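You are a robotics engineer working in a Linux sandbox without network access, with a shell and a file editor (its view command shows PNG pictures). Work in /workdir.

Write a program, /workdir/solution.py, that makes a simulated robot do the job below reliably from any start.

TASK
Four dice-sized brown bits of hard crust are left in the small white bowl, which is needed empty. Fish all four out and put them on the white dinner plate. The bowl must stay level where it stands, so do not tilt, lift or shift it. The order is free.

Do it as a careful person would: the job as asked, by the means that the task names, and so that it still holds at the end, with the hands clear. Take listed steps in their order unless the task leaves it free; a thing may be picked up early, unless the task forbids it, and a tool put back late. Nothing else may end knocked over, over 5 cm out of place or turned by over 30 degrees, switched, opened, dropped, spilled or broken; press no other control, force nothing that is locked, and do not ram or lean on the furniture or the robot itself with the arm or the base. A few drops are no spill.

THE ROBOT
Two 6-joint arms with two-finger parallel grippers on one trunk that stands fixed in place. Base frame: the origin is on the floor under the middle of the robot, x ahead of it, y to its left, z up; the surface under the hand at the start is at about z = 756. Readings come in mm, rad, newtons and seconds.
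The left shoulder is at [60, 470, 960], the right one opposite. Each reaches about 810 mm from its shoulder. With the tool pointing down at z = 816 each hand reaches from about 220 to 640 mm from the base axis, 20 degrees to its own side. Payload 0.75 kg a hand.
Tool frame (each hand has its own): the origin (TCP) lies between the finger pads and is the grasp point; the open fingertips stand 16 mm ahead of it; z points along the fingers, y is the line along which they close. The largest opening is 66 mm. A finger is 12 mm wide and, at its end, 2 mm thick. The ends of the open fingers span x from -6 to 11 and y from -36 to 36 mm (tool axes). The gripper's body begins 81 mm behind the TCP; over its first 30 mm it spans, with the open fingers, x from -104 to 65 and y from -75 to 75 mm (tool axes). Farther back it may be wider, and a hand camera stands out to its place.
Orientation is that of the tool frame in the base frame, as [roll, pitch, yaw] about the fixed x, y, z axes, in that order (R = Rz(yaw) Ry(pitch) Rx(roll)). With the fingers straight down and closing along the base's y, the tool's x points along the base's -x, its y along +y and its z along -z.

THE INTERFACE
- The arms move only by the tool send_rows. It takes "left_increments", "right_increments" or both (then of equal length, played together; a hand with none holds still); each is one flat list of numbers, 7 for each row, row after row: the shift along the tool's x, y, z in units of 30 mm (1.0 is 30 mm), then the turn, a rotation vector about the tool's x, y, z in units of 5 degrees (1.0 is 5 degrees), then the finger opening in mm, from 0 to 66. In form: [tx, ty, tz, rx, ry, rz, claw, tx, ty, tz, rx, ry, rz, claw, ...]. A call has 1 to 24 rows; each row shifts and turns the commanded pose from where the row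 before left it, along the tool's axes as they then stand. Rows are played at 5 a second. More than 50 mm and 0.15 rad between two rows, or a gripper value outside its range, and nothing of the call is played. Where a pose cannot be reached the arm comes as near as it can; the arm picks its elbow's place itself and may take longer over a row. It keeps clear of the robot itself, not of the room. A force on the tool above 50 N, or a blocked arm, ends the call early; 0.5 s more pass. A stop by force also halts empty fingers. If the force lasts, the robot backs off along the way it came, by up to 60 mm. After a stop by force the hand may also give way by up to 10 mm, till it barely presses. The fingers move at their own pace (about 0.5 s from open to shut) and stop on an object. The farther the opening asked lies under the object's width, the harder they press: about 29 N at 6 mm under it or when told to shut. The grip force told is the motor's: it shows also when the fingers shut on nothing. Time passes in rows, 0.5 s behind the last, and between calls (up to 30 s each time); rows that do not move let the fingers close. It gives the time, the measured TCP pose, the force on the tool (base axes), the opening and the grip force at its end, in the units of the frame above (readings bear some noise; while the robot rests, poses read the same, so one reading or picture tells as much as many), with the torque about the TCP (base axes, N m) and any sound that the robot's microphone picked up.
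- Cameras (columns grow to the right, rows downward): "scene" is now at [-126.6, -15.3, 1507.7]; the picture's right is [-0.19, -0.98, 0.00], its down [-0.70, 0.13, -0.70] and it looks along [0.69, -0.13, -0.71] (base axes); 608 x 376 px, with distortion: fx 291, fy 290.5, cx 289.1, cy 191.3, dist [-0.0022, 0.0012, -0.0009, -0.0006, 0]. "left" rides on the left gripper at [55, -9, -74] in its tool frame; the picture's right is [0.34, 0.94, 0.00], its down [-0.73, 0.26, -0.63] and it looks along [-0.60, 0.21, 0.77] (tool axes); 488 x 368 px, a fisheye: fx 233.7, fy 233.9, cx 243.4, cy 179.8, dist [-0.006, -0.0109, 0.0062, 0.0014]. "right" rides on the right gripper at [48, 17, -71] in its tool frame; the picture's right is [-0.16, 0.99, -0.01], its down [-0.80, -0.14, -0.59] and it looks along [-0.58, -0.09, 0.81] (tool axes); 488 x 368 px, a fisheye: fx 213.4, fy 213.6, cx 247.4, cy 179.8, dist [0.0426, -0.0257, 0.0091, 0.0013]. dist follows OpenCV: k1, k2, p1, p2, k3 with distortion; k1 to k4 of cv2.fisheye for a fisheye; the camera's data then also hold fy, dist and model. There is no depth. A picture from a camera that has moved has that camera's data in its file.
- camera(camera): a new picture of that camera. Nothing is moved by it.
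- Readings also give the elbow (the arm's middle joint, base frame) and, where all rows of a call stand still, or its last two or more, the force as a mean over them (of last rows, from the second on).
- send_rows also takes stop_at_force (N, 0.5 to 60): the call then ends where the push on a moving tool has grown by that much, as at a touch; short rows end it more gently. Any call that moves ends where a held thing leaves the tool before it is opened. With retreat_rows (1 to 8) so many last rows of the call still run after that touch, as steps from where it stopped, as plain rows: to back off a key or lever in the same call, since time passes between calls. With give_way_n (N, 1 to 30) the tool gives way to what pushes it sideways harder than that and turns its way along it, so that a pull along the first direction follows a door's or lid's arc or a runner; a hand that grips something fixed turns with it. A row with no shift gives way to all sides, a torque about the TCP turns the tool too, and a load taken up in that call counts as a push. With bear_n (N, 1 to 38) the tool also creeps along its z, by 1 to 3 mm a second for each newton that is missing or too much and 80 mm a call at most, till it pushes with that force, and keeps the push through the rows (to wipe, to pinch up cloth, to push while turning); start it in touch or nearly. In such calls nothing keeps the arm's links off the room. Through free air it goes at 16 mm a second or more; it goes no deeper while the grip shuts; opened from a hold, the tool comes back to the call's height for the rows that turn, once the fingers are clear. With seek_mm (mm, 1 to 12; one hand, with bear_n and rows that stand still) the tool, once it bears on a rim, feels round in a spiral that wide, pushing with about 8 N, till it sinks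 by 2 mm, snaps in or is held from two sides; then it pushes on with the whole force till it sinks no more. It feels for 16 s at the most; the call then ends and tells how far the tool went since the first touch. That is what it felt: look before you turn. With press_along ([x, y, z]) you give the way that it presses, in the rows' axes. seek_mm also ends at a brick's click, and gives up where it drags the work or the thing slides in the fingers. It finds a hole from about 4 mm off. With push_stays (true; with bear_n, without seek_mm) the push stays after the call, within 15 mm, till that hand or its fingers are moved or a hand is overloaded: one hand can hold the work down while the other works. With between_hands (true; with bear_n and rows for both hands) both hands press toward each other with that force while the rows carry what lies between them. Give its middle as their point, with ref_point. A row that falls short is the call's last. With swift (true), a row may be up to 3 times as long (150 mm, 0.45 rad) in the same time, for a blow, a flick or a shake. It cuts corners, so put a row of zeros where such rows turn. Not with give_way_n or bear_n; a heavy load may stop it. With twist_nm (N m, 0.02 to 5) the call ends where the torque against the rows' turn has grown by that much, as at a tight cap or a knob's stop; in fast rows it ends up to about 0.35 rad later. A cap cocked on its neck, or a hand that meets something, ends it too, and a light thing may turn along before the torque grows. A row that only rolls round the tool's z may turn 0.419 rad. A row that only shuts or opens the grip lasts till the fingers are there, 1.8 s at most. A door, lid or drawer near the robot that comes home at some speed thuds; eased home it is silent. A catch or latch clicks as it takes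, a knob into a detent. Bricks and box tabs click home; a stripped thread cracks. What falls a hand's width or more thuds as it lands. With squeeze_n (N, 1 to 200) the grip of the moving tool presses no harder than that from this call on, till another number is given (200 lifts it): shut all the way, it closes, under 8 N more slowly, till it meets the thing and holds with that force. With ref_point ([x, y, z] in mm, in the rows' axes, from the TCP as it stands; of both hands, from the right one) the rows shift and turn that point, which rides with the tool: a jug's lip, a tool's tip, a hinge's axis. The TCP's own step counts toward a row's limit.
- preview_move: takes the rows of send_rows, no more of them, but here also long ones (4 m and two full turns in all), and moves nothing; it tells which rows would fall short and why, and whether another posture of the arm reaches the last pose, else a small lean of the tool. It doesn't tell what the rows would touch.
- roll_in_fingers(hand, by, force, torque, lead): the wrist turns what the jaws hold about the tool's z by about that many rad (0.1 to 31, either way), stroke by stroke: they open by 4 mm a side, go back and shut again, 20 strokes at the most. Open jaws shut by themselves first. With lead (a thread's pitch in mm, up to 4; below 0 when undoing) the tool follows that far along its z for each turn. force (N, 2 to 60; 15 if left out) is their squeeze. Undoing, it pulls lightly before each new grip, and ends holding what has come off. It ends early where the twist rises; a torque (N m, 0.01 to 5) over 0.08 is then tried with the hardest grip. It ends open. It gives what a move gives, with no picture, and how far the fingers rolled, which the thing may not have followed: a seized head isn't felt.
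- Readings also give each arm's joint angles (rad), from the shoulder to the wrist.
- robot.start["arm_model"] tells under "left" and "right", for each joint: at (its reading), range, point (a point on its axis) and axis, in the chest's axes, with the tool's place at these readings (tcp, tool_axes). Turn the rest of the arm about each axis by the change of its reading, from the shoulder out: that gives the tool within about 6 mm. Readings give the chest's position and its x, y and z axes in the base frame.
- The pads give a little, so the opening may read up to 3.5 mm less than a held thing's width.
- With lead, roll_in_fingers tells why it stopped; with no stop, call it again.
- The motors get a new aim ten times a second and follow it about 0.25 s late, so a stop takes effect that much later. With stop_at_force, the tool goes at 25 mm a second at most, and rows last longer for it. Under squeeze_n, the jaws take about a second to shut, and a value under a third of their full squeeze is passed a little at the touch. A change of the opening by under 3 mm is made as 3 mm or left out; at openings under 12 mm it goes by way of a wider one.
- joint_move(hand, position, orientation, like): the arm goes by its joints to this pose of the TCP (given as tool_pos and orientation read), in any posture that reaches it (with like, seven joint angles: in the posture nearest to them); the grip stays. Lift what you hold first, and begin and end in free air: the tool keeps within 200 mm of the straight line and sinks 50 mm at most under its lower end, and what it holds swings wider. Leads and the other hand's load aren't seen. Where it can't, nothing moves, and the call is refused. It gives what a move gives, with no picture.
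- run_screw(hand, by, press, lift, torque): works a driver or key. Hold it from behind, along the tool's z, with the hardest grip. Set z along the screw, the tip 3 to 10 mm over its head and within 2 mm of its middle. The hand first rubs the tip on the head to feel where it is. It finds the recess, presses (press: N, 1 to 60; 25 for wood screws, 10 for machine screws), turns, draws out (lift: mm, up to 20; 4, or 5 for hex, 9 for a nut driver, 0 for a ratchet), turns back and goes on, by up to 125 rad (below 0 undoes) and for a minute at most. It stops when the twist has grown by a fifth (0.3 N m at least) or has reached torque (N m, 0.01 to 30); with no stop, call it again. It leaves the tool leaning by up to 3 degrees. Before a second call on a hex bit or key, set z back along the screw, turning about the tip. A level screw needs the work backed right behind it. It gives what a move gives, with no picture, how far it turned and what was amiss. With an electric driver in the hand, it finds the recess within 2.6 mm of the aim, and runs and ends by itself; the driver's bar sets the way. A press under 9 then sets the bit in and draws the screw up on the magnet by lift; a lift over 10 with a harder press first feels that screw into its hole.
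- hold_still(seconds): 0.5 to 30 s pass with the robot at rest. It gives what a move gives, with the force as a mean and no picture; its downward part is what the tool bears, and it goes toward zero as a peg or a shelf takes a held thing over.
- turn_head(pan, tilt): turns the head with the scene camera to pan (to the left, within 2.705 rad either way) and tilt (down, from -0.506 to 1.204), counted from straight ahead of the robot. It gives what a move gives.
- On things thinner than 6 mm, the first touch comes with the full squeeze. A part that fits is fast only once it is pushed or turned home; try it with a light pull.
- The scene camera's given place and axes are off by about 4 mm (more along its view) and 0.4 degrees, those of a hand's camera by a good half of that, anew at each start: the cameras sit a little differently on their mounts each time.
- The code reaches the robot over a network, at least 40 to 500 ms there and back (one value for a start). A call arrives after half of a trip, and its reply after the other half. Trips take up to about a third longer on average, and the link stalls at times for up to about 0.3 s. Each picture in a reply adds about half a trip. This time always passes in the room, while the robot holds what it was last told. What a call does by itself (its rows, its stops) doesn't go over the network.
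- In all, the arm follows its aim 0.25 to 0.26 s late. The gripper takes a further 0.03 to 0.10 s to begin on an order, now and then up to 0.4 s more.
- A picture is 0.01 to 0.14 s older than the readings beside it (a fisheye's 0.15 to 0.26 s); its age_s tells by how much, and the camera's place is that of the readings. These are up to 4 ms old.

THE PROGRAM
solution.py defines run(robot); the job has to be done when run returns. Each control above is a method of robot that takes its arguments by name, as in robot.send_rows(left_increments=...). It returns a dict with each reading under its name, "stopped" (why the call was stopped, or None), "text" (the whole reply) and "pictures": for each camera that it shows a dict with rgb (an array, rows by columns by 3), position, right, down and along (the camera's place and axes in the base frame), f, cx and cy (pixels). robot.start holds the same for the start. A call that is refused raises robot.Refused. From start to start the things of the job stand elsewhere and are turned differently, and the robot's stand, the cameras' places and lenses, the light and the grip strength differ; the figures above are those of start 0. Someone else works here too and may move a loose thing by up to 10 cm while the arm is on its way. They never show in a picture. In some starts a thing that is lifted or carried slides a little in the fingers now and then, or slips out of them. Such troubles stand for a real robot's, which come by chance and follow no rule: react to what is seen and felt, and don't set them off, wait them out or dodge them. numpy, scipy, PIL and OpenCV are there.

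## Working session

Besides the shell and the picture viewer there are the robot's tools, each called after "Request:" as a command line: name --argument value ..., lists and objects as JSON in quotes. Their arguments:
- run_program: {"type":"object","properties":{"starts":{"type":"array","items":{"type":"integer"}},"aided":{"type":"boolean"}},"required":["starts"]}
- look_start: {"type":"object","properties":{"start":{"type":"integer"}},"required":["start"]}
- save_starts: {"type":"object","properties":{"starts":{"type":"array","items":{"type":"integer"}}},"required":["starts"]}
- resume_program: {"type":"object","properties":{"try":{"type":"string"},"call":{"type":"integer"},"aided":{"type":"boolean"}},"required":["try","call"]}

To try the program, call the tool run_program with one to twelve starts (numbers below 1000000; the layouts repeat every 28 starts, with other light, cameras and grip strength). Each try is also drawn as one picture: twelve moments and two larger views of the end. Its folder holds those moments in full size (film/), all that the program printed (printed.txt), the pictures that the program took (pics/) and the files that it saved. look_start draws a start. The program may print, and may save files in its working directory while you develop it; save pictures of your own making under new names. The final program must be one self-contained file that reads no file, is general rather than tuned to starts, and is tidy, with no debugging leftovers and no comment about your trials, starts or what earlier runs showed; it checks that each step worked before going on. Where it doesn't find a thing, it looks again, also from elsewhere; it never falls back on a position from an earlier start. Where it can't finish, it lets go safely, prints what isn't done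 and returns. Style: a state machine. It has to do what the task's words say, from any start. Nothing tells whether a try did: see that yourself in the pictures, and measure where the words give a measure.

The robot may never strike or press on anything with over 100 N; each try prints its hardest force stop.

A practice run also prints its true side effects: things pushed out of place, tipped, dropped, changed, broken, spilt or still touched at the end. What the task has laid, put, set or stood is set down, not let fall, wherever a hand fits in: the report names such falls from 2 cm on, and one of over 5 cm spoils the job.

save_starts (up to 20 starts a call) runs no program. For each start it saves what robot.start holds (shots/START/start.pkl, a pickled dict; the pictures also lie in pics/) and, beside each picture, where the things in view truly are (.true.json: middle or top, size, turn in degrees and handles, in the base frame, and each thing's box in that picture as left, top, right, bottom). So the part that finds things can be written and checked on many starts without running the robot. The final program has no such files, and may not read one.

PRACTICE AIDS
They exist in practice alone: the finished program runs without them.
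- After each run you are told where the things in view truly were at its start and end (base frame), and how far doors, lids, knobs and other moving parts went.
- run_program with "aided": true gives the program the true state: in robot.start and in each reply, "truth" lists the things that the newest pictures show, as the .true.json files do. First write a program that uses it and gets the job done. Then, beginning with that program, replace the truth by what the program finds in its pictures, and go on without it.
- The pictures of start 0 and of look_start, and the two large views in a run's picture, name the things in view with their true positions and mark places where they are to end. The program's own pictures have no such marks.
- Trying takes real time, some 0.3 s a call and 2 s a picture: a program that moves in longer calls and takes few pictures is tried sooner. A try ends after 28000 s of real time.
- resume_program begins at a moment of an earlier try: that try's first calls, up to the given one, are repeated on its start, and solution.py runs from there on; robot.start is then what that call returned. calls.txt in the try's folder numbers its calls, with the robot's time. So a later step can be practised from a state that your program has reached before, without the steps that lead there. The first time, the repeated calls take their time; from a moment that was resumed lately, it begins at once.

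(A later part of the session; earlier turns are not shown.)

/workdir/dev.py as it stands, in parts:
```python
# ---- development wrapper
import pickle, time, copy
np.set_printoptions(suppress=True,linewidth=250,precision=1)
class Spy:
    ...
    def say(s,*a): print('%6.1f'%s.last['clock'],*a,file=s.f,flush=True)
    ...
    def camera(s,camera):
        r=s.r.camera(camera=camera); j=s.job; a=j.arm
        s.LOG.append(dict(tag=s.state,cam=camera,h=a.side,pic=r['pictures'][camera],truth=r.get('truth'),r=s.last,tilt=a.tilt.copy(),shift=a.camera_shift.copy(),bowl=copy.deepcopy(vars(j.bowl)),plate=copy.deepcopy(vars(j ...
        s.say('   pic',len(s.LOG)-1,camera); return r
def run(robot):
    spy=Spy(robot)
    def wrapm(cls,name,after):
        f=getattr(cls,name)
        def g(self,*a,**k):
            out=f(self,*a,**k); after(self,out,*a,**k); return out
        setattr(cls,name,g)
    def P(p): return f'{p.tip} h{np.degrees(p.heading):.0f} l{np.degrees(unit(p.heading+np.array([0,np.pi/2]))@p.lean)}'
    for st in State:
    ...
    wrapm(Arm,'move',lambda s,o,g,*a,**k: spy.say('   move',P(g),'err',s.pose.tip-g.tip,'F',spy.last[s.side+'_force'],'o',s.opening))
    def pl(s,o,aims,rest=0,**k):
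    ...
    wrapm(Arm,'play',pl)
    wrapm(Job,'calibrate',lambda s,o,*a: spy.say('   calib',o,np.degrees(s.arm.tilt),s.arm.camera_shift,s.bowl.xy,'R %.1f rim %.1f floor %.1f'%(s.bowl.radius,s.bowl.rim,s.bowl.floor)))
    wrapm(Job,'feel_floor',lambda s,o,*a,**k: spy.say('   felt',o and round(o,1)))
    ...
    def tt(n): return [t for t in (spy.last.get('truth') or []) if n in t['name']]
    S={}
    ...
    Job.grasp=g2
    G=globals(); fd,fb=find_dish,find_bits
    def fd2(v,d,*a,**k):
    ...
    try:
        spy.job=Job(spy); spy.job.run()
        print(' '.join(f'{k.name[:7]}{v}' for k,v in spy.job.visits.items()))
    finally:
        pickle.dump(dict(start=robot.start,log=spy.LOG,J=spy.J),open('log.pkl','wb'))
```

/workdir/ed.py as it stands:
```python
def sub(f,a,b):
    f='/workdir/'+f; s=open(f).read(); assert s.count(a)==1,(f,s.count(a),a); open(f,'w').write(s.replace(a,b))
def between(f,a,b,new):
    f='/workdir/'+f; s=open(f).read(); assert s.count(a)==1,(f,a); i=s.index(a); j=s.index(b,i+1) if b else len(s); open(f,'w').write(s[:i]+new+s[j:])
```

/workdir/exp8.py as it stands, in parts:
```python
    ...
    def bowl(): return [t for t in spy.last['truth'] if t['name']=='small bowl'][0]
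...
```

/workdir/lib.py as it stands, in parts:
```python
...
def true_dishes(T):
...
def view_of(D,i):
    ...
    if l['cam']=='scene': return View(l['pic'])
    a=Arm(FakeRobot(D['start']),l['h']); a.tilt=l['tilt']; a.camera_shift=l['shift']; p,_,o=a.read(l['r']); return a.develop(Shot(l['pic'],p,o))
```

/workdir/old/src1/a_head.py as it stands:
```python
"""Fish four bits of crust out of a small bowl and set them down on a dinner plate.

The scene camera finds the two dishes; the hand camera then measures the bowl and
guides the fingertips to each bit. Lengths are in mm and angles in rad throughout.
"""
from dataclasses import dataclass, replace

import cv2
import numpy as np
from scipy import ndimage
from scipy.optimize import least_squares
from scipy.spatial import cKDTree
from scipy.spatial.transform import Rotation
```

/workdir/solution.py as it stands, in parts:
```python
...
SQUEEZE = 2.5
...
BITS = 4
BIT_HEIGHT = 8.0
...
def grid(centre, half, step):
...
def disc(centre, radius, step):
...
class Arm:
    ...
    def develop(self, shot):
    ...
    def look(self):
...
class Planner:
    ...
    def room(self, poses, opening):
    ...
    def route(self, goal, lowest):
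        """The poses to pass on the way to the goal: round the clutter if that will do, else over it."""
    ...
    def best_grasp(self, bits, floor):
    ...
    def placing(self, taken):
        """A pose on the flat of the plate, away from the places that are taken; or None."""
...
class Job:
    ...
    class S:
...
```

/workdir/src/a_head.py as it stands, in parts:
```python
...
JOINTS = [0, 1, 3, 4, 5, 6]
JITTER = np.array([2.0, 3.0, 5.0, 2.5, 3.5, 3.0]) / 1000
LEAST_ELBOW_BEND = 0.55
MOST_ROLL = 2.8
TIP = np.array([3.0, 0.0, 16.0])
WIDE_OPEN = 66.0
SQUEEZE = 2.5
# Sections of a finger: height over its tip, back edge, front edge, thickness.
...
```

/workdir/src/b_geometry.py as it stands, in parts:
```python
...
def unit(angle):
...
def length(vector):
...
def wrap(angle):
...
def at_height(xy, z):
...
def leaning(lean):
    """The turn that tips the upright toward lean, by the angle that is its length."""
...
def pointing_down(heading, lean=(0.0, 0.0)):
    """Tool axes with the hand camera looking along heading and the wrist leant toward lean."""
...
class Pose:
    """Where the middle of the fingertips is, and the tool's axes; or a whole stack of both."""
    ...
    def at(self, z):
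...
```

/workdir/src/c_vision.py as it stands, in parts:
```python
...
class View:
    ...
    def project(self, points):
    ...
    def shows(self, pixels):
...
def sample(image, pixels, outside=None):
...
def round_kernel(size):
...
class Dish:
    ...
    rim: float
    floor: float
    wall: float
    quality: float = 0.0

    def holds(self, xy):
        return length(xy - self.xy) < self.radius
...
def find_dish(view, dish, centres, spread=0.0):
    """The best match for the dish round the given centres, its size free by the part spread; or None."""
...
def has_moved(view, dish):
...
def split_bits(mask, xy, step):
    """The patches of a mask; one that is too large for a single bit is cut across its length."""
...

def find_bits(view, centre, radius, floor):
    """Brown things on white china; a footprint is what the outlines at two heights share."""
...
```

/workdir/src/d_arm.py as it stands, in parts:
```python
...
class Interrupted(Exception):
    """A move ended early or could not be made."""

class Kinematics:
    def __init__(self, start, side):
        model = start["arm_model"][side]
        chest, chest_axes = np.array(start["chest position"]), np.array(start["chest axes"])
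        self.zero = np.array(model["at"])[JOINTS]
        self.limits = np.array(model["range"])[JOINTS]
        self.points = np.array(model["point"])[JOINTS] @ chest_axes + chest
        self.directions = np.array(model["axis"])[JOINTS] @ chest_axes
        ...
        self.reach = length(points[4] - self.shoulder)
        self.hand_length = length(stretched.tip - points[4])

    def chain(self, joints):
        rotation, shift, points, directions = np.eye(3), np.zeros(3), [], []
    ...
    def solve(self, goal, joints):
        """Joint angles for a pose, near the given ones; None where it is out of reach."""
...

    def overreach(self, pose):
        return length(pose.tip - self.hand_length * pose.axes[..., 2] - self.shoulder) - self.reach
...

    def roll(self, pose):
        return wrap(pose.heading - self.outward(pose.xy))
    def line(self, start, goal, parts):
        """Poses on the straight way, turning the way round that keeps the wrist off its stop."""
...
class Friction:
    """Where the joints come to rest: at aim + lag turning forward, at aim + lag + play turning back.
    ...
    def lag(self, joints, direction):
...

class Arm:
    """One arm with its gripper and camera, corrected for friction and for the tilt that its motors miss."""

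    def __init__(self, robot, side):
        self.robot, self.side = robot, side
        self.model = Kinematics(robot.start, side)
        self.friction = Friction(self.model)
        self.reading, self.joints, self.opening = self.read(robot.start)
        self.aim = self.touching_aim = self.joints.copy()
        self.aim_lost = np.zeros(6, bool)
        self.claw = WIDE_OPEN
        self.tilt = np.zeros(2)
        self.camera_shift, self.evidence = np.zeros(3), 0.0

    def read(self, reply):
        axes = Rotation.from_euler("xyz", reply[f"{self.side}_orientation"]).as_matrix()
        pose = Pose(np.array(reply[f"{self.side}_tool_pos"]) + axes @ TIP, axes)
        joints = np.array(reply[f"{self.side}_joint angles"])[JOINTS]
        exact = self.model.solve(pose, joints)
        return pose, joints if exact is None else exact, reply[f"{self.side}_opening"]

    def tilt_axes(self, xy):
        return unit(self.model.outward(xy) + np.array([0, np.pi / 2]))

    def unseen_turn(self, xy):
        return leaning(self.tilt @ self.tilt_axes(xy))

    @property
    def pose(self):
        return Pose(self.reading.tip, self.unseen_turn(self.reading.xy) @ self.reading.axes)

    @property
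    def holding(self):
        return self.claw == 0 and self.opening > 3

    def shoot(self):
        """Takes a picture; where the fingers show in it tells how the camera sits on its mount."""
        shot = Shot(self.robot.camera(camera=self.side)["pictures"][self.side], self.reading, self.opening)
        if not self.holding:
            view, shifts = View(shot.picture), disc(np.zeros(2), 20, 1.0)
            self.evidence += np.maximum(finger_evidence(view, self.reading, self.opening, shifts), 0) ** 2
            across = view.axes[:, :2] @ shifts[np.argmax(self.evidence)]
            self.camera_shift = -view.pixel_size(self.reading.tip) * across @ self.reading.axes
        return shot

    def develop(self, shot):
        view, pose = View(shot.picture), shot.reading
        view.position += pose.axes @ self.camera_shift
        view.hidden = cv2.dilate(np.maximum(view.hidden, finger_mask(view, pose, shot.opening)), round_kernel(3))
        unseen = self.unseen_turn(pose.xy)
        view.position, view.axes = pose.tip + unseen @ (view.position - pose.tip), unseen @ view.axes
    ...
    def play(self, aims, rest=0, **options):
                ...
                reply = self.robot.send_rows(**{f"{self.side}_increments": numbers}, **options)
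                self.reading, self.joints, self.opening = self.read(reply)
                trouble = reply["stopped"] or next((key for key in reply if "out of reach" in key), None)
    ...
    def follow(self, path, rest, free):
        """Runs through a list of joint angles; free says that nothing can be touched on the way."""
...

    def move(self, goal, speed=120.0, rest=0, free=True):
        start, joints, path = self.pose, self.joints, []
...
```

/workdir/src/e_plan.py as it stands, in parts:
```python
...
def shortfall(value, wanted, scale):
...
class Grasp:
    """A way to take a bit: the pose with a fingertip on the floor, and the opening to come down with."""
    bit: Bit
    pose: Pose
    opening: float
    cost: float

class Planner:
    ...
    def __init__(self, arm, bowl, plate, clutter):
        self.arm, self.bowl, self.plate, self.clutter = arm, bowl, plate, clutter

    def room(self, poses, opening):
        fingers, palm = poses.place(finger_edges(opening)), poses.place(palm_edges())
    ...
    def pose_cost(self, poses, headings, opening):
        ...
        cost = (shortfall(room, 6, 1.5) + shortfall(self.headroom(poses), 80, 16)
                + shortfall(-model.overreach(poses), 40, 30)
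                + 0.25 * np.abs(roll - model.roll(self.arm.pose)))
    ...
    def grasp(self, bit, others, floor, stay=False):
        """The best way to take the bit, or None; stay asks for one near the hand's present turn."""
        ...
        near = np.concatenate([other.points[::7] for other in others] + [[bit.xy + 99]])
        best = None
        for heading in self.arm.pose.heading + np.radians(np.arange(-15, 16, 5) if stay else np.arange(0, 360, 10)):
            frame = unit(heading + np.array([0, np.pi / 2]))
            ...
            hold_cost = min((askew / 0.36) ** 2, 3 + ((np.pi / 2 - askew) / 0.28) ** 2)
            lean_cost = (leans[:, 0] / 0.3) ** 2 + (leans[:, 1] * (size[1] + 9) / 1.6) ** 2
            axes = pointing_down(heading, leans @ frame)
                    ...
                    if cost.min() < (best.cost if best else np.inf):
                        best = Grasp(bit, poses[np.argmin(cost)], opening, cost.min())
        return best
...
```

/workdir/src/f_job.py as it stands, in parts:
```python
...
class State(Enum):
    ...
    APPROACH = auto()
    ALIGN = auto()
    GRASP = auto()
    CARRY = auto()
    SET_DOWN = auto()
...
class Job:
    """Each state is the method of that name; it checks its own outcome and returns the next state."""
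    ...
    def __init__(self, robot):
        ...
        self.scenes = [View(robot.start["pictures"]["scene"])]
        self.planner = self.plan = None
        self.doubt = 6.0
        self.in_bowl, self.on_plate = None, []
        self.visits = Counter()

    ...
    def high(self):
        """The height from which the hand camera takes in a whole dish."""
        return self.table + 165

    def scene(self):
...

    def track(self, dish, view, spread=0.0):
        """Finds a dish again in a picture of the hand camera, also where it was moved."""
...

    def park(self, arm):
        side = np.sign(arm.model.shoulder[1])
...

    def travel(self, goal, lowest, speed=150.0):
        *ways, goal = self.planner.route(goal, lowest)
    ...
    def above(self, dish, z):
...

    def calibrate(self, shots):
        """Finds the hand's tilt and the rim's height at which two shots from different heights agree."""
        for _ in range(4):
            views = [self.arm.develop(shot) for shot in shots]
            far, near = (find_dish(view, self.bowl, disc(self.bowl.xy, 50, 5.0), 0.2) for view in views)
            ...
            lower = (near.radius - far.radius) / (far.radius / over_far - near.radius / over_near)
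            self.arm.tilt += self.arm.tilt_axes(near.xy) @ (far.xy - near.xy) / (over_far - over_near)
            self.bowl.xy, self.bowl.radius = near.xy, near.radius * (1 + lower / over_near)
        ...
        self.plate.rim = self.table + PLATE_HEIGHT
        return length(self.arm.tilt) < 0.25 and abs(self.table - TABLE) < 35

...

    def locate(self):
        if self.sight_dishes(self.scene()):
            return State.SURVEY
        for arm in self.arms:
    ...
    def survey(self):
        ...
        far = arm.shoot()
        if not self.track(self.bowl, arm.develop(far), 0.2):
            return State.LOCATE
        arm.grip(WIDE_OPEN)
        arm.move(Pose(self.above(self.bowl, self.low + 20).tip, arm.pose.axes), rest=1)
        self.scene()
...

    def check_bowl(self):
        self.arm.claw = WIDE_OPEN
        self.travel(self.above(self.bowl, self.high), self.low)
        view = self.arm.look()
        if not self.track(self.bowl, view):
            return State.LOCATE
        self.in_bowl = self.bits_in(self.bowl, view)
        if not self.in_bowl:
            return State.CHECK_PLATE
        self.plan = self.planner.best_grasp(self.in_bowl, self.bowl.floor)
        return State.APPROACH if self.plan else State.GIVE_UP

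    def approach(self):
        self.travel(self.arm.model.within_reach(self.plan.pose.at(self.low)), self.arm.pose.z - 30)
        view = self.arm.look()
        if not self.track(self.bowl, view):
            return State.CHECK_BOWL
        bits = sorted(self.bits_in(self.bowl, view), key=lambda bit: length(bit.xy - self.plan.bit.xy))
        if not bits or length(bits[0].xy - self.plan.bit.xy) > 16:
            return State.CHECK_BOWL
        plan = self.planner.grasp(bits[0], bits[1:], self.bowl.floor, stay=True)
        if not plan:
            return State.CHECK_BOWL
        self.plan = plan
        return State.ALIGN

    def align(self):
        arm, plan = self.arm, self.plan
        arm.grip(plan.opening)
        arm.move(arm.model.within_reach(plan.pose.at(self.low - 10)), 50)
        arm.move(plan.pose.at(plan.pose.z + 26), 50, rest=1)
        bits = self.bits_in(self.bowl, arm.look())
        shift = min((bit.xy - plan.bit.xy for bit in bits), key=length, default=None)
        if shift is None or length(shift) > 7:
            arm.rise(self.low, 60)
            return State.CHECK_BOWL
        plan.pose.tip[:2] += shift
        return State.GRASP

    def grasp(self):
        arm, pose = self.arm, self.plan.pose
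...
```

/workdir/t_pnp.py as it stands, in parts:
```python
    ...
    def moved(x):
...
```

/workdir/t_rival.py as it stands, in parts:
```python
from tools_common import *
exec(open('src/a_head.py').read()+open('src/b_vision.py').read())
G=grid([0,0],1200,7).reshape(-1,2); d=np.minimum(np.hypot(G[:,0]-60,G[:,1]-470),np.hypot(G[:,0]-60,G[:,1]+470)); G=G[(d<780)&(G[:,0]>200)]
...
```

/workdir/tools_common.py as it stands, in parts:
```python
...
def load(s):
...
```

```bash
cd /workdir && cp -r src old/src_016 && cat > e1.py <<'E'
from ed import *
sub('src/a_head.py','LEAST_ELBOW_BEND = 0.55','LEAST_ELBOW_BEND = 0.68')
sub('src/a_head.py','SQUEEZE = 2.5','PINCH = 4.0\nSQUEEZE = 4.0')
f='src/d_arm.py'
sub(f,'''class Kinematics:
    def __init__''','''class Kinematics:
    """The arm's links as the robot describes them, and the tilt of the hand that its motors miss."""

    def __init__''')
sub(f,'''        self.points = np.array(model["point"])''','''        self.limits[2, 0] = LEAST_ELBOW_BEND / 2
        self.points = np.array(model["point"])''')
sub(f,'''        self.hand_length = length(stretched.tip - points[4])
''','''        self.hand_length = length(stretched.tip - points[4])
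        self.tilt = np.zeros(2)
''')
between(f,'    def overreach(self','    def roll(self','''    def tilt_axes(self, xy):
        return unit(self.outward(xy) + np.array([0, np.pi / 2]))

    def unseen_turn(self, xy):
        return leaning(self.tilt @ self.tilt_axes(xy))

    def overreach(self, pose):
        wrist = pose.tip - self.hand_length * pose.axes[..., 2]
        return length(wrist - self.shoulder) - self.hand_length * self.tilt[0] - self.reach

    def within_reach(self, pose, ahead=0.0):
        """The pose leant toward the shoulder as far as the arm's length asks, about a point ahead of the tips."""
        pivot, inward = pose.tip + ahead * pose.axes[:, 2], -unit(self.outward(pose.xy))
        for _ in range(16):
            excess = min(self.overreach(pose) / (self.hand_length + ahead), 0.1)
            if excess < 0.001:
                break
            axes = leaning(excess * inward) @ pose.axes
            pose = Pose(pivot - ahead * axes[:, 2], axes)
        return pose

    def upright(self, xy, z, heading, ahead=0.0):
        outward = self.outward(xy)
        heading = outward + np.clip(wrap(heading - outward), -MOST_ROLL, MOST_ROLL)
        return self.within_reach(Pose(at_height(xy, z), pointing_down(heading)), ahead)

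''')
between(f,'class Arm:','    def shoot(self','''class Arm:
    """One arm with its gripper and camera, corrected for friction and for the hand's tilt."""

    def __init__(self, robot, side):
        self.robot, self.side = robot, side
        self.model = Kinematics(robot.start, side)
        self.friction = Friction(self.model)
        self.reading, self.joints, self.opening, self.grip_force = self.read(robot.start)
        self.aim, self.aim_lost = self.joints.copy(), np.zeros(6, bool)
        self.touching_aim = self.touching_z = None
        self.claw = WIDE_OPEN
        self.camera_shift, self.evidence = np.zeros(3), 0.0

    def read(self, reply):
        axes = Rotation.from_euler("xyz", reply[f"{self.side}_orientation"]).as_matrix()
        pose = Pose(np.array(reply[f"{self.side}_tool_pos"]) + axes @ TIP, axes)
        joints = np.array(reply[f"{self.side}_joint angles"])[JOINTS]
        exact = self.model.solve(pose, joints)
        return (pose, joints if exact is None else exact,
                reply[f"{self.side}_opening"], reply[f"{self.side}_grip_force"])

    @property
    def pose(self):
        return Pose(self.reading.tip, self.model.unseen_turn(self.reading.xy) @ self.reading.axes)

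    @property
    def holding(self):
        return self.claw == PINCH and self.opening > PINCH + 1 and self.grip_force > 1

''')
sub(f,'unseen = self.unseen_turn(pose.xy)','unseen = self.model.unseen_turn(pose.xy)')
sub(f,'self.reading, self.joints, self.opening = self.read(reply)','self.reading, self.joints, self.opening, self.grip_force = self.read(reply)')
between(f,'    def move(self',None,'''    def move(self, goal, speed=120.0, rest=0, free=True, ceiling=None):
        """Goes straight to a pose; ceiling gives for each place the height to stay under."""
        model, start, joints, path = self.model, self.pose, self.joints, []
        angle = np.hypot(model.roll(goal) - model.roll(start), 2 * length(goal.lean - start.lean))
        count = int(5 * max(length(goal.tip - start.tip) / speed, angle / 0.6)) + 1
        for pose in model.line(start, goal, (1 - np.cos(np.pi * np.arange(1, count + 1) / count)) / 2):
            pose = model.within_reach(pose.at(min(pose.z, ceiling(pose.xy))) if ceiling else pose)
            joints = model.solve(Pose(pose.tip, model.unseen_turn(pose.xy).T @ pose.axes), joints)
            if joints is None:
                raise Interrupted("out of reach")
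            path.append(joints)
        self.follow(path, rest, free)

    def rise(self, z, speed=120.0):
        if self.pose.z < z - 5:
            self.move(self.model.within_reach(self.pose.at(z)), speed)

    def grip(self, opening, squeeze=200):
        self.claw = float(min(opening, WIDE_OPEN))
        self.play([], rest=1, squeeze_n=squeeze)

    def creep_down(self, lowest):
        """Goes on down to that height in small steps; True if the hand meets something first."""
        start, first_aim, first_joints = self.reading, self.aim, self.joints
        sticking = 3.2 * max(1, length(start.xy - self.model.shoulder[:2]) / 470) ** 2

        def aim_for(z):
            joints = self.model.solve(start.at(z), first_joints)
            if joints is None:
                raise Interrupted("out of reach")
            return first_aim + joints - first_joints

        for z in np.arange(start.z - 2, lowest - 2 * sticking, -2.0):
            before = self.reading.z
            self.play([aim_for(z)])
            behind, stalled = self.reading.z - z, before - 0.6 < self.reading.z < start.z - 1.5
            if behind > sticking * (1 if stalled else 2):
                self.touching_aim, self.touching_z = aim_for(self.reading.z - 0.5), self.reading.z
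                return True
        return False

    def shoulder_turns(self):
        """The turns of the shoulder that lift the fingertips by a mm, and that take up its friction."""
        pose, points, directions = self.model.chain(self.joints)
        up = np.eye(6)[1] / np.cross(directions[1], pose.tip - points[1])[2]
        return up, self.friction.lag(self.joints, -np.sign(up)) - self.friction.lag(self.joints, np.sign(up))

    def ease(self):
        """Takes the pressure off the fingertips and leaves them where they touch."""
        self.play([self.touching_aim + 0.6 * self.shoulder_turns()[1]])

    def lift_off(self, height):
        """Lifts the fingertips off what they touch with the shoulder alone, so that they do not scrape."""
        up, slack = self.shoulder_turns()
        self.play([self.touching_aim + 0.85 * slack + (0.5 + height) * up])
        for _ in range(12):
            if self.reading.z > self.touching_z + height:
                break
            self.play([self.aim + (1.5 + height / 2) * up])

    def touch_again(self):
        """Lets the fingertips back down to the height at which they touched."""
        self.play([self.touching_aim])
        for _ in range(5):
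            if self.reading.z < self.touching_z + 0.5:
                break
            self.play([self.aim - 1.2 * self.shoulder_turns()[0]])
        self.touching_aim = self.aim
''')
f='src/e_plan.py'
sub(f,'''    pose: Pose
    opening: float
    cost: float''','''    floor: float
    pose: Pose
    width: float
    opening: float
    cost: float''')
sub(f,'Grasp(bit, poses[np.argmin(cost)], opening, cost.min())','Grasp(bit, floor, poses[np.argmin(cost)], size[1], opening, cost.min())')
sub(f,'''self.arm, self.bowl, self.plate, self.clutter = arm, bowl, plate, clutter
''','''self.arm, self.bowl, self.plate, self.clutter = arm, bowl, plate, clutter
        self.failures = []
''')
sub(f,'''        best = None
        for heading in self.arm''','''        failed = np.array([grasp.pose.heading for grasp in self.failures if length(grasp.bit.xy - bit.xy) < 20])
        best = None
        for heading in self.arm''')
sub(f,'''            lean_cost = (leans''','''            hold_cost += 6 * np.sum(np.cos(heading - failed) ** 2)
            lean_cost = (leans''')
sub(f,'shortfall(-model.overreach(poses), 40, 30)','shortfall(-model.overreach(poses), 25, 20)')
E
python3 e1.py
cat > t_tall.py <<'E'
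from lib import *
import json
for s in range(28):
    T={}
    for f in glob.glob(f'shots/{s}/**/*.true.json',recursive=True):
        d=json.load(open(f)); d=d if isinstance(d,list) else d.get('things',d)
        for t in d: T[(t['name'],tuple(t.get('centre',t.get('top',[0]))))]=t
    T=list(T.values()); out=[]
    try: b,p=true_dishes(T)
    except IndexError: continue
    for t in T:
        if any(k in t['name'] for k in('crumb','small bowl','dinner plate')) or 'centre' not in t or 'size' not in t: continue
        c=np.array(t['centre']); d=[length(c[:2]-x.xy)-min(t['size'][:2])/2 for x in(b,p)]
        top=t.get('foot_top_z',[0,0])[1]-(b.floor-4)
        if min(d)<230 and top>75: out.append(f"{t['name']} b{d[0]:.0f} p{d[1]:.0f} h{top:.0f}")
    if out: print(s,'; '.join(out))
E
python3 t_tall.py
```

```text
0 badge press b239 p136 h140
5 badge press b254 p140 h140
10 badge press b171 p151 h140
11 badge press b264 p153 h140
12 badge press b251 p123 h140
22 badge press b236 p127 h140
25 badge press b278 p131 h140
```

```bash
cd /workdir && cat > e2.py <<'E'
from ed import *
f='src/c_vision.py'
between(f,'def find_bits(',None,'''def find_bits(view, image, centre, radius, floor):
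    """Small patches that are low in the image; a footprint is what the outlines at two heights share."""
    step = 0.5
    xy = grid(centre, radius, step)
    low, high = (view.project(at_height(xy, floor + part * BIT_HEIGHT)) for part in (0.3, 0.7))
    level = np.maximum(sample(image, low), sample(image, high))
    seen = view.shows(low) & (length(xy - centre) < radius)
    smooth = np.float32(np.where(seen, ndimage.uniform_filter(level, 5), -9))
    depth = (cv2.morphologyEx(smooth, cv2.MORPH_CLOSE, round_kernel(24 / step)) - level) * seen
    peak = ndimage.maximum_filter(ndimage.uniform_filter(depth, 9), 17)
    mask = ndimage.binary_fill_holes((depth > 0.5 * peak) & (peak > 0.14))
    return split_bits(ndimage.binary_opening(mask, iterations=3), xy, step)


def bits_in(view, dish, floor):
    """Brown things on white china."""
    bits = find_bits(view, view.pale, dish.xy, dish.radius - 9, floor)
    return [bit for bit in bits if length(bit.xy - dish.xy) < dish.radius - 13]


def bits_on_table(view, centre, radius, table):
    """Small dark brown things with bare table all round them."""
    return find_bits(view, view.colour[..., :2].mean(2), centre, radius, table)
''')
f='src/f_job.py'
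sub(f,'''    ALIGN = auto()
''','''    ALIGN = auto()
    DESCEND = auto()
''')
between(f,'        self.planner = self.plan = None','        self.visits = Counter()','''        self.planner = self.plan = self.close_up = self.spot = None
        self.in_bowl, self.on_plate, self.laid, self.slips = [], [], [], []
        self.vain_searches = 0
''')
sub(f,'''        return self.table + 165
''','''        return self.table + 175

    def ceiling(self, xy):
        """A bit is carried as low as the rims allow."""
        return np.interp(length(xy - self.bowl.xy) - self.bowl.radius, [28, 55], [self.low, self.plate.rim + 22])
''')
between(f,'    def track(self','    def park(self','''    def track(self, dish, view, resize=False):
        """Finds a dish again in a picture of the hand camera, also where it was moved."""
        found = find_dish(view, dish, disc(dish.xy, 130, 6.0), 0.2 if resize else 0.13)
        if found:
            dish.xy, dish.radius = found.xy, found.radius if resize else dish.radius
        return bool(found)

    def bits_round(self, view, xy, floor):
        """The bits in the bowl, or on the table round a place outside it; the nearest comes first."""
        bits = bits_in(view, self.bowl, floor) if self.bowl.holds(xy) else self.strays(view, xy, 50, floor)
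        return sorted(bits, key=lambda bit: length(bit.xy - xy))

    def strays(self, view, xy, radius, table):
        return [bit for bit in bits_on_table(view, xy, radius, table)
                if not (self.bowl.holds(bit.xy) or self.plate.holds(bit.xy))]

    def follow_bit(self, floor):
        """Shifts the plan to where the close-up shows its bit on a floor of that height; False if it is gone."""
        plan = self.plan
        bits = self.bits_round(self.close_up, plan.bit.xy, floor)
        if not bits or length(bits[0].xy - plan.bit.xy) > 7:
            return False
        plan.pose.tip += at_height(bits[0].xy - plan.bit.xy, floor - plan.floor)
        plan.bit, plan.floor = bits[0], floor
        return True

''')
between(f,'    def travel(self','    def calibrate(self','''    def travel(self, goal, lowest):
        for pose in self.planner.route(goal, lowest):
            self.arm.move(pose, 150, rest=int(pose is goal))

    def look_at(self, xy, swing=0.0):
        """A picture of that place from high above, after turning the hand by swing."""
        arm, heading = self.arm, self.arm.pose.heading + swing
        if not arm.holding:
            arm.claw = WIDE_OPEN
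        self.travel(arm.model.upright(xy + 5 * unit(heading), self.high, heading, self.high - self.table), self.low)
        return arm.look()

    def feel_floor(self, pose):
        """Comes down to a pose that should rest on a floor; gives how much higher it does."""
        self.arm.move(pose.at(pose.z + 9), 35, free=False)
        if not self.arm.creep_down(pose.z - 20):
            raise Interrupted("no floor was felt")
        return self.arm.pose.z - pose.z

    def lay(self, pose):
        """Lowers the held bit till it touches, lets go and rises."""
        arm = self.arm
        self.feel_floor(pose.at(pose.z + 3))
        arm.ease()
        arm.grip(arm.opening + 11)
        arm.lift_off(1)
        arm.rise(self.low, 60)

    def put_back(self):
        """Returns a held bit to the middle of the bowl."""
        arm = self.arm
        if arm.holding:
            self.track(self.bowl, self.look_at(self.bowl.xy))
            self.travel(arm.model.upright(self.bowl.xy, self.low, arm.pose.heading), self.low)
            self.lay(arm.pose.at(self.bowl.floor))

''')
sub(f,'self.arm.tilt += self.arm.tilt_axes(near.xy)','model.tilt += model.tilt_axes(near.xy)')
sub(f,'''agree."""
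''','''agree."""
        model = self.arm.model
''')
sub(f,'length(self.arm.tilt) < 0.25','length(model.tilt) < 0.25')
sub(f,'''    def locate(self):
''','''    def locate(self):
        self.put_back()
''')
sub(f,'arm.develop(far), 0.2)','arm.develop(far), resize=True)')
sub(f,'Pose(self.above(self.bowl, self.low + 20).tip, arm.pose.axes)','Pose(at_height(self.bowl.xy - 15 * unit(arm.pose.heading), self.low + 20), arm.pose.axes)')
between(f,'    def check_bowl(self','def run(robot)','''    def check_bowl(self):
        view = self.look_at(self.bowl.xy)
        if not self.track(self.bowl, view):
            return State.LOCATE
        if length(self.bowl.xy - self.arm.pose.xy) > 50 + self.arm.model.hand_length * length(self.arm.pose.lean):
            return State.CHECK_BOWL
        self.in_bowl = bits_in(view, self.bowl, self.bowl.floor)
        if not self.in_bowl:
            return State.CHECK_PLATE
        self.plan = self.planner.best_grasp(self.in_bowl, self.bowl.floor)
        return State.APPROACH if self.plan else State.SEARCH

    def approach(self):
        plan, before = self.plan, self.bowl.xy
        inside = self.bowl.holds(plan.bit.xy)
        self.travel(self.arm.model.within_reach(plan.pose.at(self.low)), self.arm.pose.z - 30)
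        view = self.arm.look()
        if inside and (not self.track(self.bowl, view) or length(self.bowl.xy - before) > 25):
            return State.CHECK_BOWL
        expected = plan.bit.xy + self.bowl.xy - before
        bits = self.bits_round(view, expected, plan.floor)
        if not bits or length(bits[0].xy - expected) > 18:
            return State.CHECK_BOWL
        self.plan = self.planner.grasp(bits[0], bits[1:], plan.floor, stay=True)
        if not self.plan:
            self.planner.failures.append(plan)
            return State.CHECK_BOWL
        return State.ALIGN

    def align(self):
        arm, plan = self.arm, self.plan
        arm.grip(plan.opening)
        arm.move(arm.model.within_reach(plan.pose.at(self.low - 10)), 50)
        arm.move(plan.pose.at(plan.pose.z + 26), 50, rest=1)
        self.close_up = arm.look()
        return State.DESCEND if self.follow_bit(plan.floor) else State.RECOVER

    def descend(self):
        arm, plan, lead = self.arm, self.plan, np.zeros(2)
        self.planner.failures.append(plan)
        for allowed in (2.8, 3.5, 5.0):
            goal = Pose(plan.pose.tip + at_height(lead, 0), plan.pose.axes)
            self.follow_bit(plan.floor + self.feel_floor(goal))
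            along, across = np.abs((plan.pose.tip - arm.pose.tip) @ plan.pose.axes[:, :2])
            if along < allowed and across < max(allowed, (plan.opening - plan.width) / 2 - 2):
                return State.GRASP
            lead = (goal.xy - arm.pose.xy) / 2
            arm.lift_off(1)
            arm.move(arm.pose.at(plan.pose.z + 24), 50)
        return State.RECOVER

    def grasp(self):
        arm, plan = self.arm, self.plan
        if NARROW:
            arm.lift_off(0.6)
            arm.grip(plan.width + 2.5, SQUEEZE)
            arm.touch_again()
        arm.ease()
        arm.grip(PINCH, SQUEEZE)
        width = arm.opening
        arm.lift_off(2.5)
        if not arm.holding or arm.opening < width - 2:
            return State.RECOVER
        arm.rise(self.low, 50)
        if not arm.holding:
            return State.RECOVER
        self.planner.failures.pop()
        if self.bowl.holds(plan.bit.xy):
            self.bowl.floor = self.plate.floor = (self.bowl.floor + plan.floor) / 2
        return State.CARRY

    def carry(self):
        arm, before = self.arm, self.plate.xy
        self.spot = self.planner.placing([before + place for place in self.on_plate + self.laid])
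        if self.spot is None:
            return State.LOCATE
        way = self.planner.route(arm.model.within_reach(self.spot.at(self.low)), self.low)
        level = max(pose.z for pose in [arm.pose, *way]) < self.low + 12 and self.bowl.holds(arm.pose.xy)
        for pose in way:
            arm.move(pose, 110, rest=1, ceiling=self.ceiling if level else None)
        if not arm.holding:
            return State.RECOVER
        if not self.track(self.plate, arm.look()) or length(self.plate.xy - before) > 25:
            return State.CHECK_PLATE
        self.spot.tip[:2] += self.plate.xy - before
        return State.SET_DOWN

    def set_down(self):
        arm, spot = self.arm, self.spot
        spot = arm.model.within_reach(spot.at(spot.z + 28)).at(spot.z)
        arm.move(spot.at(spot.z + 28), 60, rest=1)
        if has_moved(arm.look(), self.plate):
            return State.CHECK_PLATE
        self.lay(spot)
        self.laid.append(spot.xy - self.plate.xy)
        return State.CHECK_PLATE

    def check_plate(self):
        view = self.look_at(self.plate.xy)
        if not self.track(self.plate, view):
            return State.LOCATE
        self.on_plate = [bit.xy - self.plate.xy for bit in bits_in(view, self.plate, self.plate.floor)]
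        if self.arm.holding:
            return State.CARRY
        if self.in_bowl:
            return State.CHECK_BOWL
        return State.WITHDRAW if len(self.on_plate) >= BITS else State.SEARCH

    def search(self):
        """Looks over the table for a bit that fell, each time from another side; then at the dishes again."""
        if self.vain_searches == 4:
            return State.GIVE_UP
        for index, xy in enumerate([*self.slips, (self.bowl.xy + self.plate.xy) / 2]):
            view = self.look_at(xy, 0.0 if index else 1.7)
            self.plan = self.planner.best_grasp(self.strays(view, xy, 140, self.table), self.table)
            if self.plan:
                return State.APPROACH
        self.vain_searches += 1
        return State.CHECK_BOWL

    def recover(self):
        """Lets go of what is still near the floor, and takes the hand up clear of the dishes."""
        arm = self.arm
        if arm.claw == PINCH and arm.pose.z < self.bowl.floor + 16:
            arm.grip(self.plan.width + 6)
        elif arm.claw == PINCH and not arm.holding:
            self.slips.append(arm.pose.xy)
        arm.rise(max(arm.pose.z + 10, self.low), 60)
        if not self.planner:
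            return State.LOCATE
        return State.CARRY if arm.holding else State.CHECK_BOWL

    def give_up(self):
        print(f"Not done: {len(self.on_plate)} of the {BITS} bits were last seen on the plate, "
              f"{len(self.in_bowl)} in the bowl." if self.planner else "Not done: the dishes were not found.")
        self.put_back()
        return State.WITHDRAW

    def withdraw(self):
        self.arm.rise(self.high)
        return State.DONE


''')
f='dev.py'
sub(f,'tilt=a.tilt.copy()','tilt=a.model.tilt.copy()')
sub(f,'np.degrees(s.arm.tilt)','np.degrees(s.arm.model.tilt)')
sub(f,'import pickle, time, copy','import pickle, time, copy\nNARROW=True')
between(f,'    S={}\n','    G=globals()','''    S={}
    def B(): return next((np.array(t['centre'][:2]) for t in tt('small bowl')),None)
    def note(m):
        if 'm' in S:
            b=B()
            if b is not None and S['b'] is not None and length(b-S['b'])>0: m+='(%.0f)'%length(b-S['b'])
            S['m']+=m; S['b']=b if b is not None else S['b']
    def crumb(p): return min(tt('crumb'),key=lambda t:length(p.tip-t['centre']),default=None)
    def ff(s,o,p):
        a=s.arm; e=unit(p.heading+np.array([0,np.pi/2]))@(a.pose.xy-p.xy); note(f" f{o:+.0f} e{e[0]:.0f},{e[1]:.0f}")
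    wrapm(Job,'feel_floor',ff)
    def dz(s): return f"{s.reading.z-(s.touching_z or 0):+.1f}"
    def gp(s,o,opening,*a):
        c=crumb(s.reading); note(f" >{dz(s)} o{s.opening} g{s.grip_force:.0f}"+(f" t{c['tilt']}" if c and c['tilt']>2 else ''))
    wrapm(Arm,'grip',gp)
    wrapm(Arm,'lift_off',lambda s,o,h: note(f" ^{dz(s)}"+(f" o{s.opening} g{s.grip_force:.0f}" if s.claw==PINCH else '')))
    wrapm(Arm,'touch_again',lambda s,o: note(f" v{dz(s)}"))
    def flush(out):
        if 'm' in S: note(f" ={spy.job.arm.opening}"); spy.say(S['m'],'ok' if out is State.CARRY else 'FAIL','B%.0f'%length(S['b']-S['b0']) if S['b0'] is not None else ''); S.clear()
    od,og=Job.descend,Job.grasp
    def d2(self):
        p=self.plan.pose; c=crumb(p); l=np.degrees(unit(p.heading+np.array([0,np.pi/2]))@p.lean); out=None
        m=f"G {spy.last['clock']:.0f}s l{l[0]:.0f},{l[1]:.0f} w{self.plan.width:.0f}/{self.plan.opening:.0f} R{self.planner.room(p,self.plan.opening):.0f}"
        if c: m+=f" c{int(c['size'][0])}x{int(c['size'][1])} a{np.degrees(wrap(2*(p.heading-np.radians(c['yaw'])))/2):.0f}"
        S.update(m=m,b=B(),b0=B())
        try: out=od(self); return out
        finally:
            if out is not State.GRASP: flush(out)
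    def g2(self):
        out=None
        try: out=og(self); return out
        finally: flush(out)
    Job.descend,Job.grasp=d2,g2
''')
sub(f,'''        print(' '.join(f'{k.name[:7]}{v}' for k,v in spy.job.visits.items()))
''','''        bb=[t['centre'][:2] for l in spy.LOG for t in l['truth'] or [] if t['name']=='small bowl']
        print(' '.join(f'{k.name[:4]}{v}' for k,v in spy.job.visits.items() if k.name in('LOCATE','APPROACH','GRASP','SET_DOWN','SEARCH')),'bowl %.0f'%length(np.subtract(bb[-1],bb[0])) if bb else '')
''')
sub('lib.py',"a.tilt=l['tilt']; a.camera_shift=l['shift']; p,_,o=","a.model.tilt=l['tilt']; a.camera_shift=l['shift']; p,_,o,_=")
E
python3 e2.py && cat src/*.py dev.py > solution.py && python3 -m pyflakes solution.py 2>/dev/null | head; python3 -c "import ast;ast.parse(open('/workdir/solution.py').read())"
```

```text
(no output)
```

Request:
run_program --starts '[3,10,4]' --aided true

```text
start 3: the program ran to its end; ended at 304 s after 219 calls; force stops 0; side effects: none; picture: runs/020_start3/film.png
truly, at the start (base frame, mm): crumb of crust middle [377.0, -726.0, 770.0], turned 143.0 degrees; dinner plate middle [502.0, -943.0, 774.0], turned 93.0 degrees; crumb of crust middle [438.0, -717.0, 771.0], turned -24.0 degrees; crumb of crust middle [361.0, -697.0, 770.0], turned 9.0 degrees; crumb of crust middle [394.0, -686.0, 771.0], turned -43.0 degrees; small bowl middle [397.0, -708.0, 792.0], turned 28.0 degrees
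truly, at the end (base frame, mm): crumb of crust middle [496.0, -954.0, 772.0], turned -168.0 degrees; dinner plate middle [499.0, -939.0, 774.0], turned 90.0 degrees; crumb of crust middle [535.0, -948.0, 772.0], turned -160.0 degrees; crumb of crust middle [483.0, -916.0, 772.0], turned 1.0 degrees; crumb of crust middle [517.0, -913.0, 772.0], turned 88.0 degrees; small bowl middle [399.0, -709.0, 792.0], turned 26.0 degrees; badge press lever middle [314.0, -982.0, 879.0], turned to -0.0 degrees (shut 0.0, open 21.0); blank coaster middle [563.0, -770.0, 765.0], turned 15.0 degrees; badge press middle [318.0, -1025.0, 832.0], turned -174.0 degrees; heat press start button middle [522.0, -1091.0, 779.0], slid to -0.0 (shut 0.0, open 2.0); gold bangle middle [688.0, -1003.0, 766.0], turned -174.0 degrees; glue stick cap middle [779.0, -912.0, 839.0], turned -174.0 degrees; eraser middle [709.0, -751.0, 773.0], turned -162.0 degrees; heat press platen middle [579.0, -1190.0, 821.0], turned to -0.0 degrees (shut 0.0, open 80.0); badge blank middle [195.0, -950.0, 767.0], turned -131.0 degrees; glue stick middle [779.0, -912.0, 800.0], turned -174.0 degrees
truly, parts that move: badge press lever turns from 0 (shut) to 21 (open) degrees: -0 at the start, -0 to -0 on the way, -0 at the end; desk top drawer slides from 0 (shut) to 447 (open) mm: 0 at the start, 0 to 0 on the way, 0 at the end; heat press start button slides from 0 (shut) to 2 (open) mm: -0 at the start, -0 to -0 on the way, -0 at the end; jewelry cleaner lid turns from 0 (shut) to 105 (open) degrees: -0 at the start, -0 to -0 on the way, -0 at the end; heat press platen turns from 0 (shut) to 80 (open) degrees: -0 at the start, -0 to -0 on the way, -0 at the end
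LOCA1 APPR4 GRAS4 SET_4 bowl 2

start 10: the program ran to its end; ended at 707 s after 543 calls; force stops 0; side effects: none; picture: runs/020_start10/film.png
truly, at the start (base frame, mm): crumb of crust middle [424.0, 44.0, 774.0], turned 72.0 degrees; dinner plate middle [644.0, 142.0, 778.0], turned 1.0 degrees; crumb of crust middle [428.0, 80.0, 774.0], turned -74.0 degrees; crumb of crust middle [387.0, 32.0, 774.0], turned -13.0 degrees; crumb of crust middle [382.0, 74.0, 773.0], turned -67.0 degrees; small bowl middle [414.0, 58.0, 795.0], turned 88.0 degrees; badge press lever middle [563.0, -53.0, 883.0], turned to -0.0 degrees (shut 0.0, open 21.0); nail polish cap middle [496.0, -221.0, 822.0], turned -76.0 degrees; nail polish bottle middle [496.0, -221.0, 789.0], turned -76.0 degrees; badge blank middle [546.0, -177.0, 770.0], turned -95.0 degrees; badge press middle [606.0, -59.0, 836.0], turned -98.0 degrees; gel polish cap middle [599.0, -255.0, 822.0], turned -95.0 degrees; top coat cap middle [565.0, -302.0, 822.0], turned -95.0 degrees; eraser middle [416.0, 367.0, 771.0], turned 137.0 degrees; badge blank middle [628.0, -185.0, 770.0], turned -81.0 degrees; gel polish bottle middle [599.0, -255.0, 789.0], turned -95.0 degrees
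truly, at the end (base frame, mm): dinner plate middle [640.0, 146.0, 778.0], turned 0.0 degrees; small bowl middle [420.0, 49.0, 795.0], turned 93.0 degrees; blank coaster middle [494.0, 284.0, 769.0], turned 110.0 degrees; glue stick cap middle [631.0, 405.0, 842.0], turned -95.0 degrees; eraser middle [416.0, 367.0, 771.0], turned 137.0 degrees; glue stick middle [631.0, 405.0, 803.0], turned -95.0 degrees; gold bangle middle [702.0, 299.0, 770.0], turned -95.0 degrees; whiteboard eraser middle [476.0, 477.0, 781.0], turned -105.0 degrees; crumpled paper middle [367.0, 445.0, 788.0], turned 125.0 degrees; tape roll middle [556.0, 471.0, 773.0], turned -95.0 degrees; badge press lever middle [563.0, -53.0, 883.0], turned to -0.0 degrees (shut 0.0, open 21.0); heat press start button middle [757.0, 119.0, 783.0], slid to -0.0 (shut 0.0, open 2.0); nail polish cap middle [496.0, -221.0, 822.0], turned -76.0 degrees; badge press middle [606.0, -59.0, 836.0], turned -98.0 degrees; crumpled paper middle [369.0, 526.0, 788.0], turned 85.0 degrees; top coat cap middle [565.0, -302.0, 822.0], turned -95.0 degrees
truly, parts that move: badge press lever turns from 0 (shut) to 21 (open) degrees: -0 at the start, -0 to -0 on the way, -0 at the end; label maker z key slides from 0 (shut) to 2 (open) mm: -0 at the start, -0 to -0 on the way, -0 at the end; label maker x key slides from 0 (shut) to 2 (open) mm: -0 at the start, -0 to -0 on the way, -0 at the end; label maker c key slides from 0 (shut) to 2 (open) mm: -0 at the start, -0 to -0 on the way, -0 at the end; label maker v key slides from 0 (shut) to 2 (open) mm: -0 at the start, -0 to -0 on the way, -0 at the end; label maker b key slides from 0 (shut) to 2 (open) mm: -0 at the start, -0 to -0 on the way, -0 at the end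; heat press start button slides from 0 (shut) to 2 (open) mm: -0 at the start, -0 to -0 on the way, -0 at the end; desk top drawer slides from 0 (shut) to 447 (open) mm: 0 at the start, 0 to 0 on the way, 0 at the end
GRASP was interrupted: stopped in row 1 (left hand): the held thing left the tool; the commanded pose is now the measured one
GRASP was interrupted: stopped in row 6 (left hand): the held thing left the tool; the commanded pose is now the measured one
GRASP was interrupted: stopped in row 1 (left hand): the held thing left the tool; the commanded pose is now the measured one
GRASP was interrupted: stopped in row 1 (left hand): the held thing left the tool; the commanded pose is now the measured one
Not done: 3 of the 4 bits were last seen on the plate, 1 in the bowl.
LOCA1 APPR24 GRAS10 SET_3 SEAR8 bowl 11

start 4: the program ran to its end; ended at 288 s after 250 calls; force stops 0; side effects: none; picture: runs/020_start4/film.png
truly, at the start (base frame, mm): crumb of crust middle [377.0, -109.0, 767.0], turned -56.0 degrees; dinner plate middle [583.0, -266.0, 771.0], turned -43.0 degrees; crumb of crust middle [396.0, -70.0, 767.0], turned 173.0 degrees; crumb of crust middle [336.0, -74.0, 767.0], turned -108.0 degrees; crumb of crust middle [373.0, -46.0, 767.0], turned -120.0 degrees; small bowl middle [370.0, -83.0, 791.0], turned 45.0 degrees; eraser middle [536.0, 83.0, 764.0], turned -77.0 degrees; crumpled paper middle [558.0, 163.0, 781.0], turned 91.0 degrees; blank coaster middle [570.0, -59.0, 762.0], turned 38.0 degrees; badge press lever middle [469.0, -395.0, 876.0], turned to -0.0 degrees (shut 0.0, open 21.0); crumpled paper middle [606.0, 228.0, 781.0], turned 51.0 degrees; whiteboard eraser middle [666.0, 128.0, 774.0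], turned -139.0 degrees; badge blank middle [349.0, -433.0, 763.0], turned -90.0 degrees; nail polish cap middle [316.0, -502.0, 815.0], turned -129.0 degrees; glue stick cap middle [752.0, -20.0, 835.0], turned -129.0 degrees; tape roll middle [728.0, 77.0, 766.0], turned -129.0 degrees
truly, at the end (base frame, mm): crumb of crust middle [581.0, -241.0, 769.0], turned -54.0 degrees; dinner plate middle [585.0, -265.0, 771.0], turned -42.0 degrees; crumb of crust middle [603.0, -260.0, 769.0], turned 104.0 degrees; crumb of crust middle [590.0, -284.0, 769.0], turned -92.0 degrees; crumb of crust middle [551.0, -260.0, 769.0], turned 98.0 degrees; small bowl middle [380.0, -77.0, 791.0], turned 44.0 degrees; badge press lever middle [469.0, -395.0, 876.0], turned to -0.0 degrees (shut 0.0, open 21.0); heat press start button middle [694.0, -327.0, 776.0], slid to -0.0 (shut 0.0, open 2.0); badge press middle [503.0, -422.0, 829.0], turned -129.0 degrees; heat press platen middle [804.0, -358.0, 818.0], turned to -0.0 degrees (shut 0.0, open 80.0); silver ring middle [617.0, -464.0, 763.0], turned -129.0 degrees; gold bangle middle [751.0, -148.0, 763.0], turned -129.0 degrees; blank coaster middle [570.0, -59.0, 762.0], turned 38.0 degrees; heat press middle [802.0, -356.0, 789.0], turned -129.0 degrees; glue stick cap middle [752.0, -20.0, 835.0], turned -129.0 degrees; badge blank middle [426.0, -489.0, 763.0], turned -145.0 degrees
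truly, parts that move: badge press lever turns from 0 (shut) to 21 (open) degrees: -0 at the start, -0 to -0 on the way, -0 at the end; music keyboard top c key slides from 0 (shut) to 6 (open) mm: -0 at the start, -0 to -0 on the way, -0 at the end; record player tone arm turns from 0 (shut) to 40 (open) degrees: 0 at the start, 0 to 0 on the way, 0 at the end; record player platter turns from 0 (shut) to 360 (open) degrees: 0 at the start, 0 to 0 on the way, 0 at the end; music keyboard high b key slides from 0 (shut) to 6 (open) mm: -0 at the start, -0 to -0 on the way, -0 at the end; desk top drawer slides from 0 (shut) to 447 (open) mm: 0 at the start, 0 to 0 on the way, 0 at the end; record player record player speed dial turns from 0 (shut) to 120 (open) degrees: 0 at the start, 0 to 0 on the way, 0 at the end; heat press platen turns from 0 (shut) to 80 (open) degrees: -0 at the start, -0 to -0 on the way, -0 at the end
SET_DOWN was interrupted: stopped in row 1 (right hand): the held thing left the tool; the commanded pose is now the measured one
LOCA1 APPR5 GRAS5 SET_4 bowl 12
```

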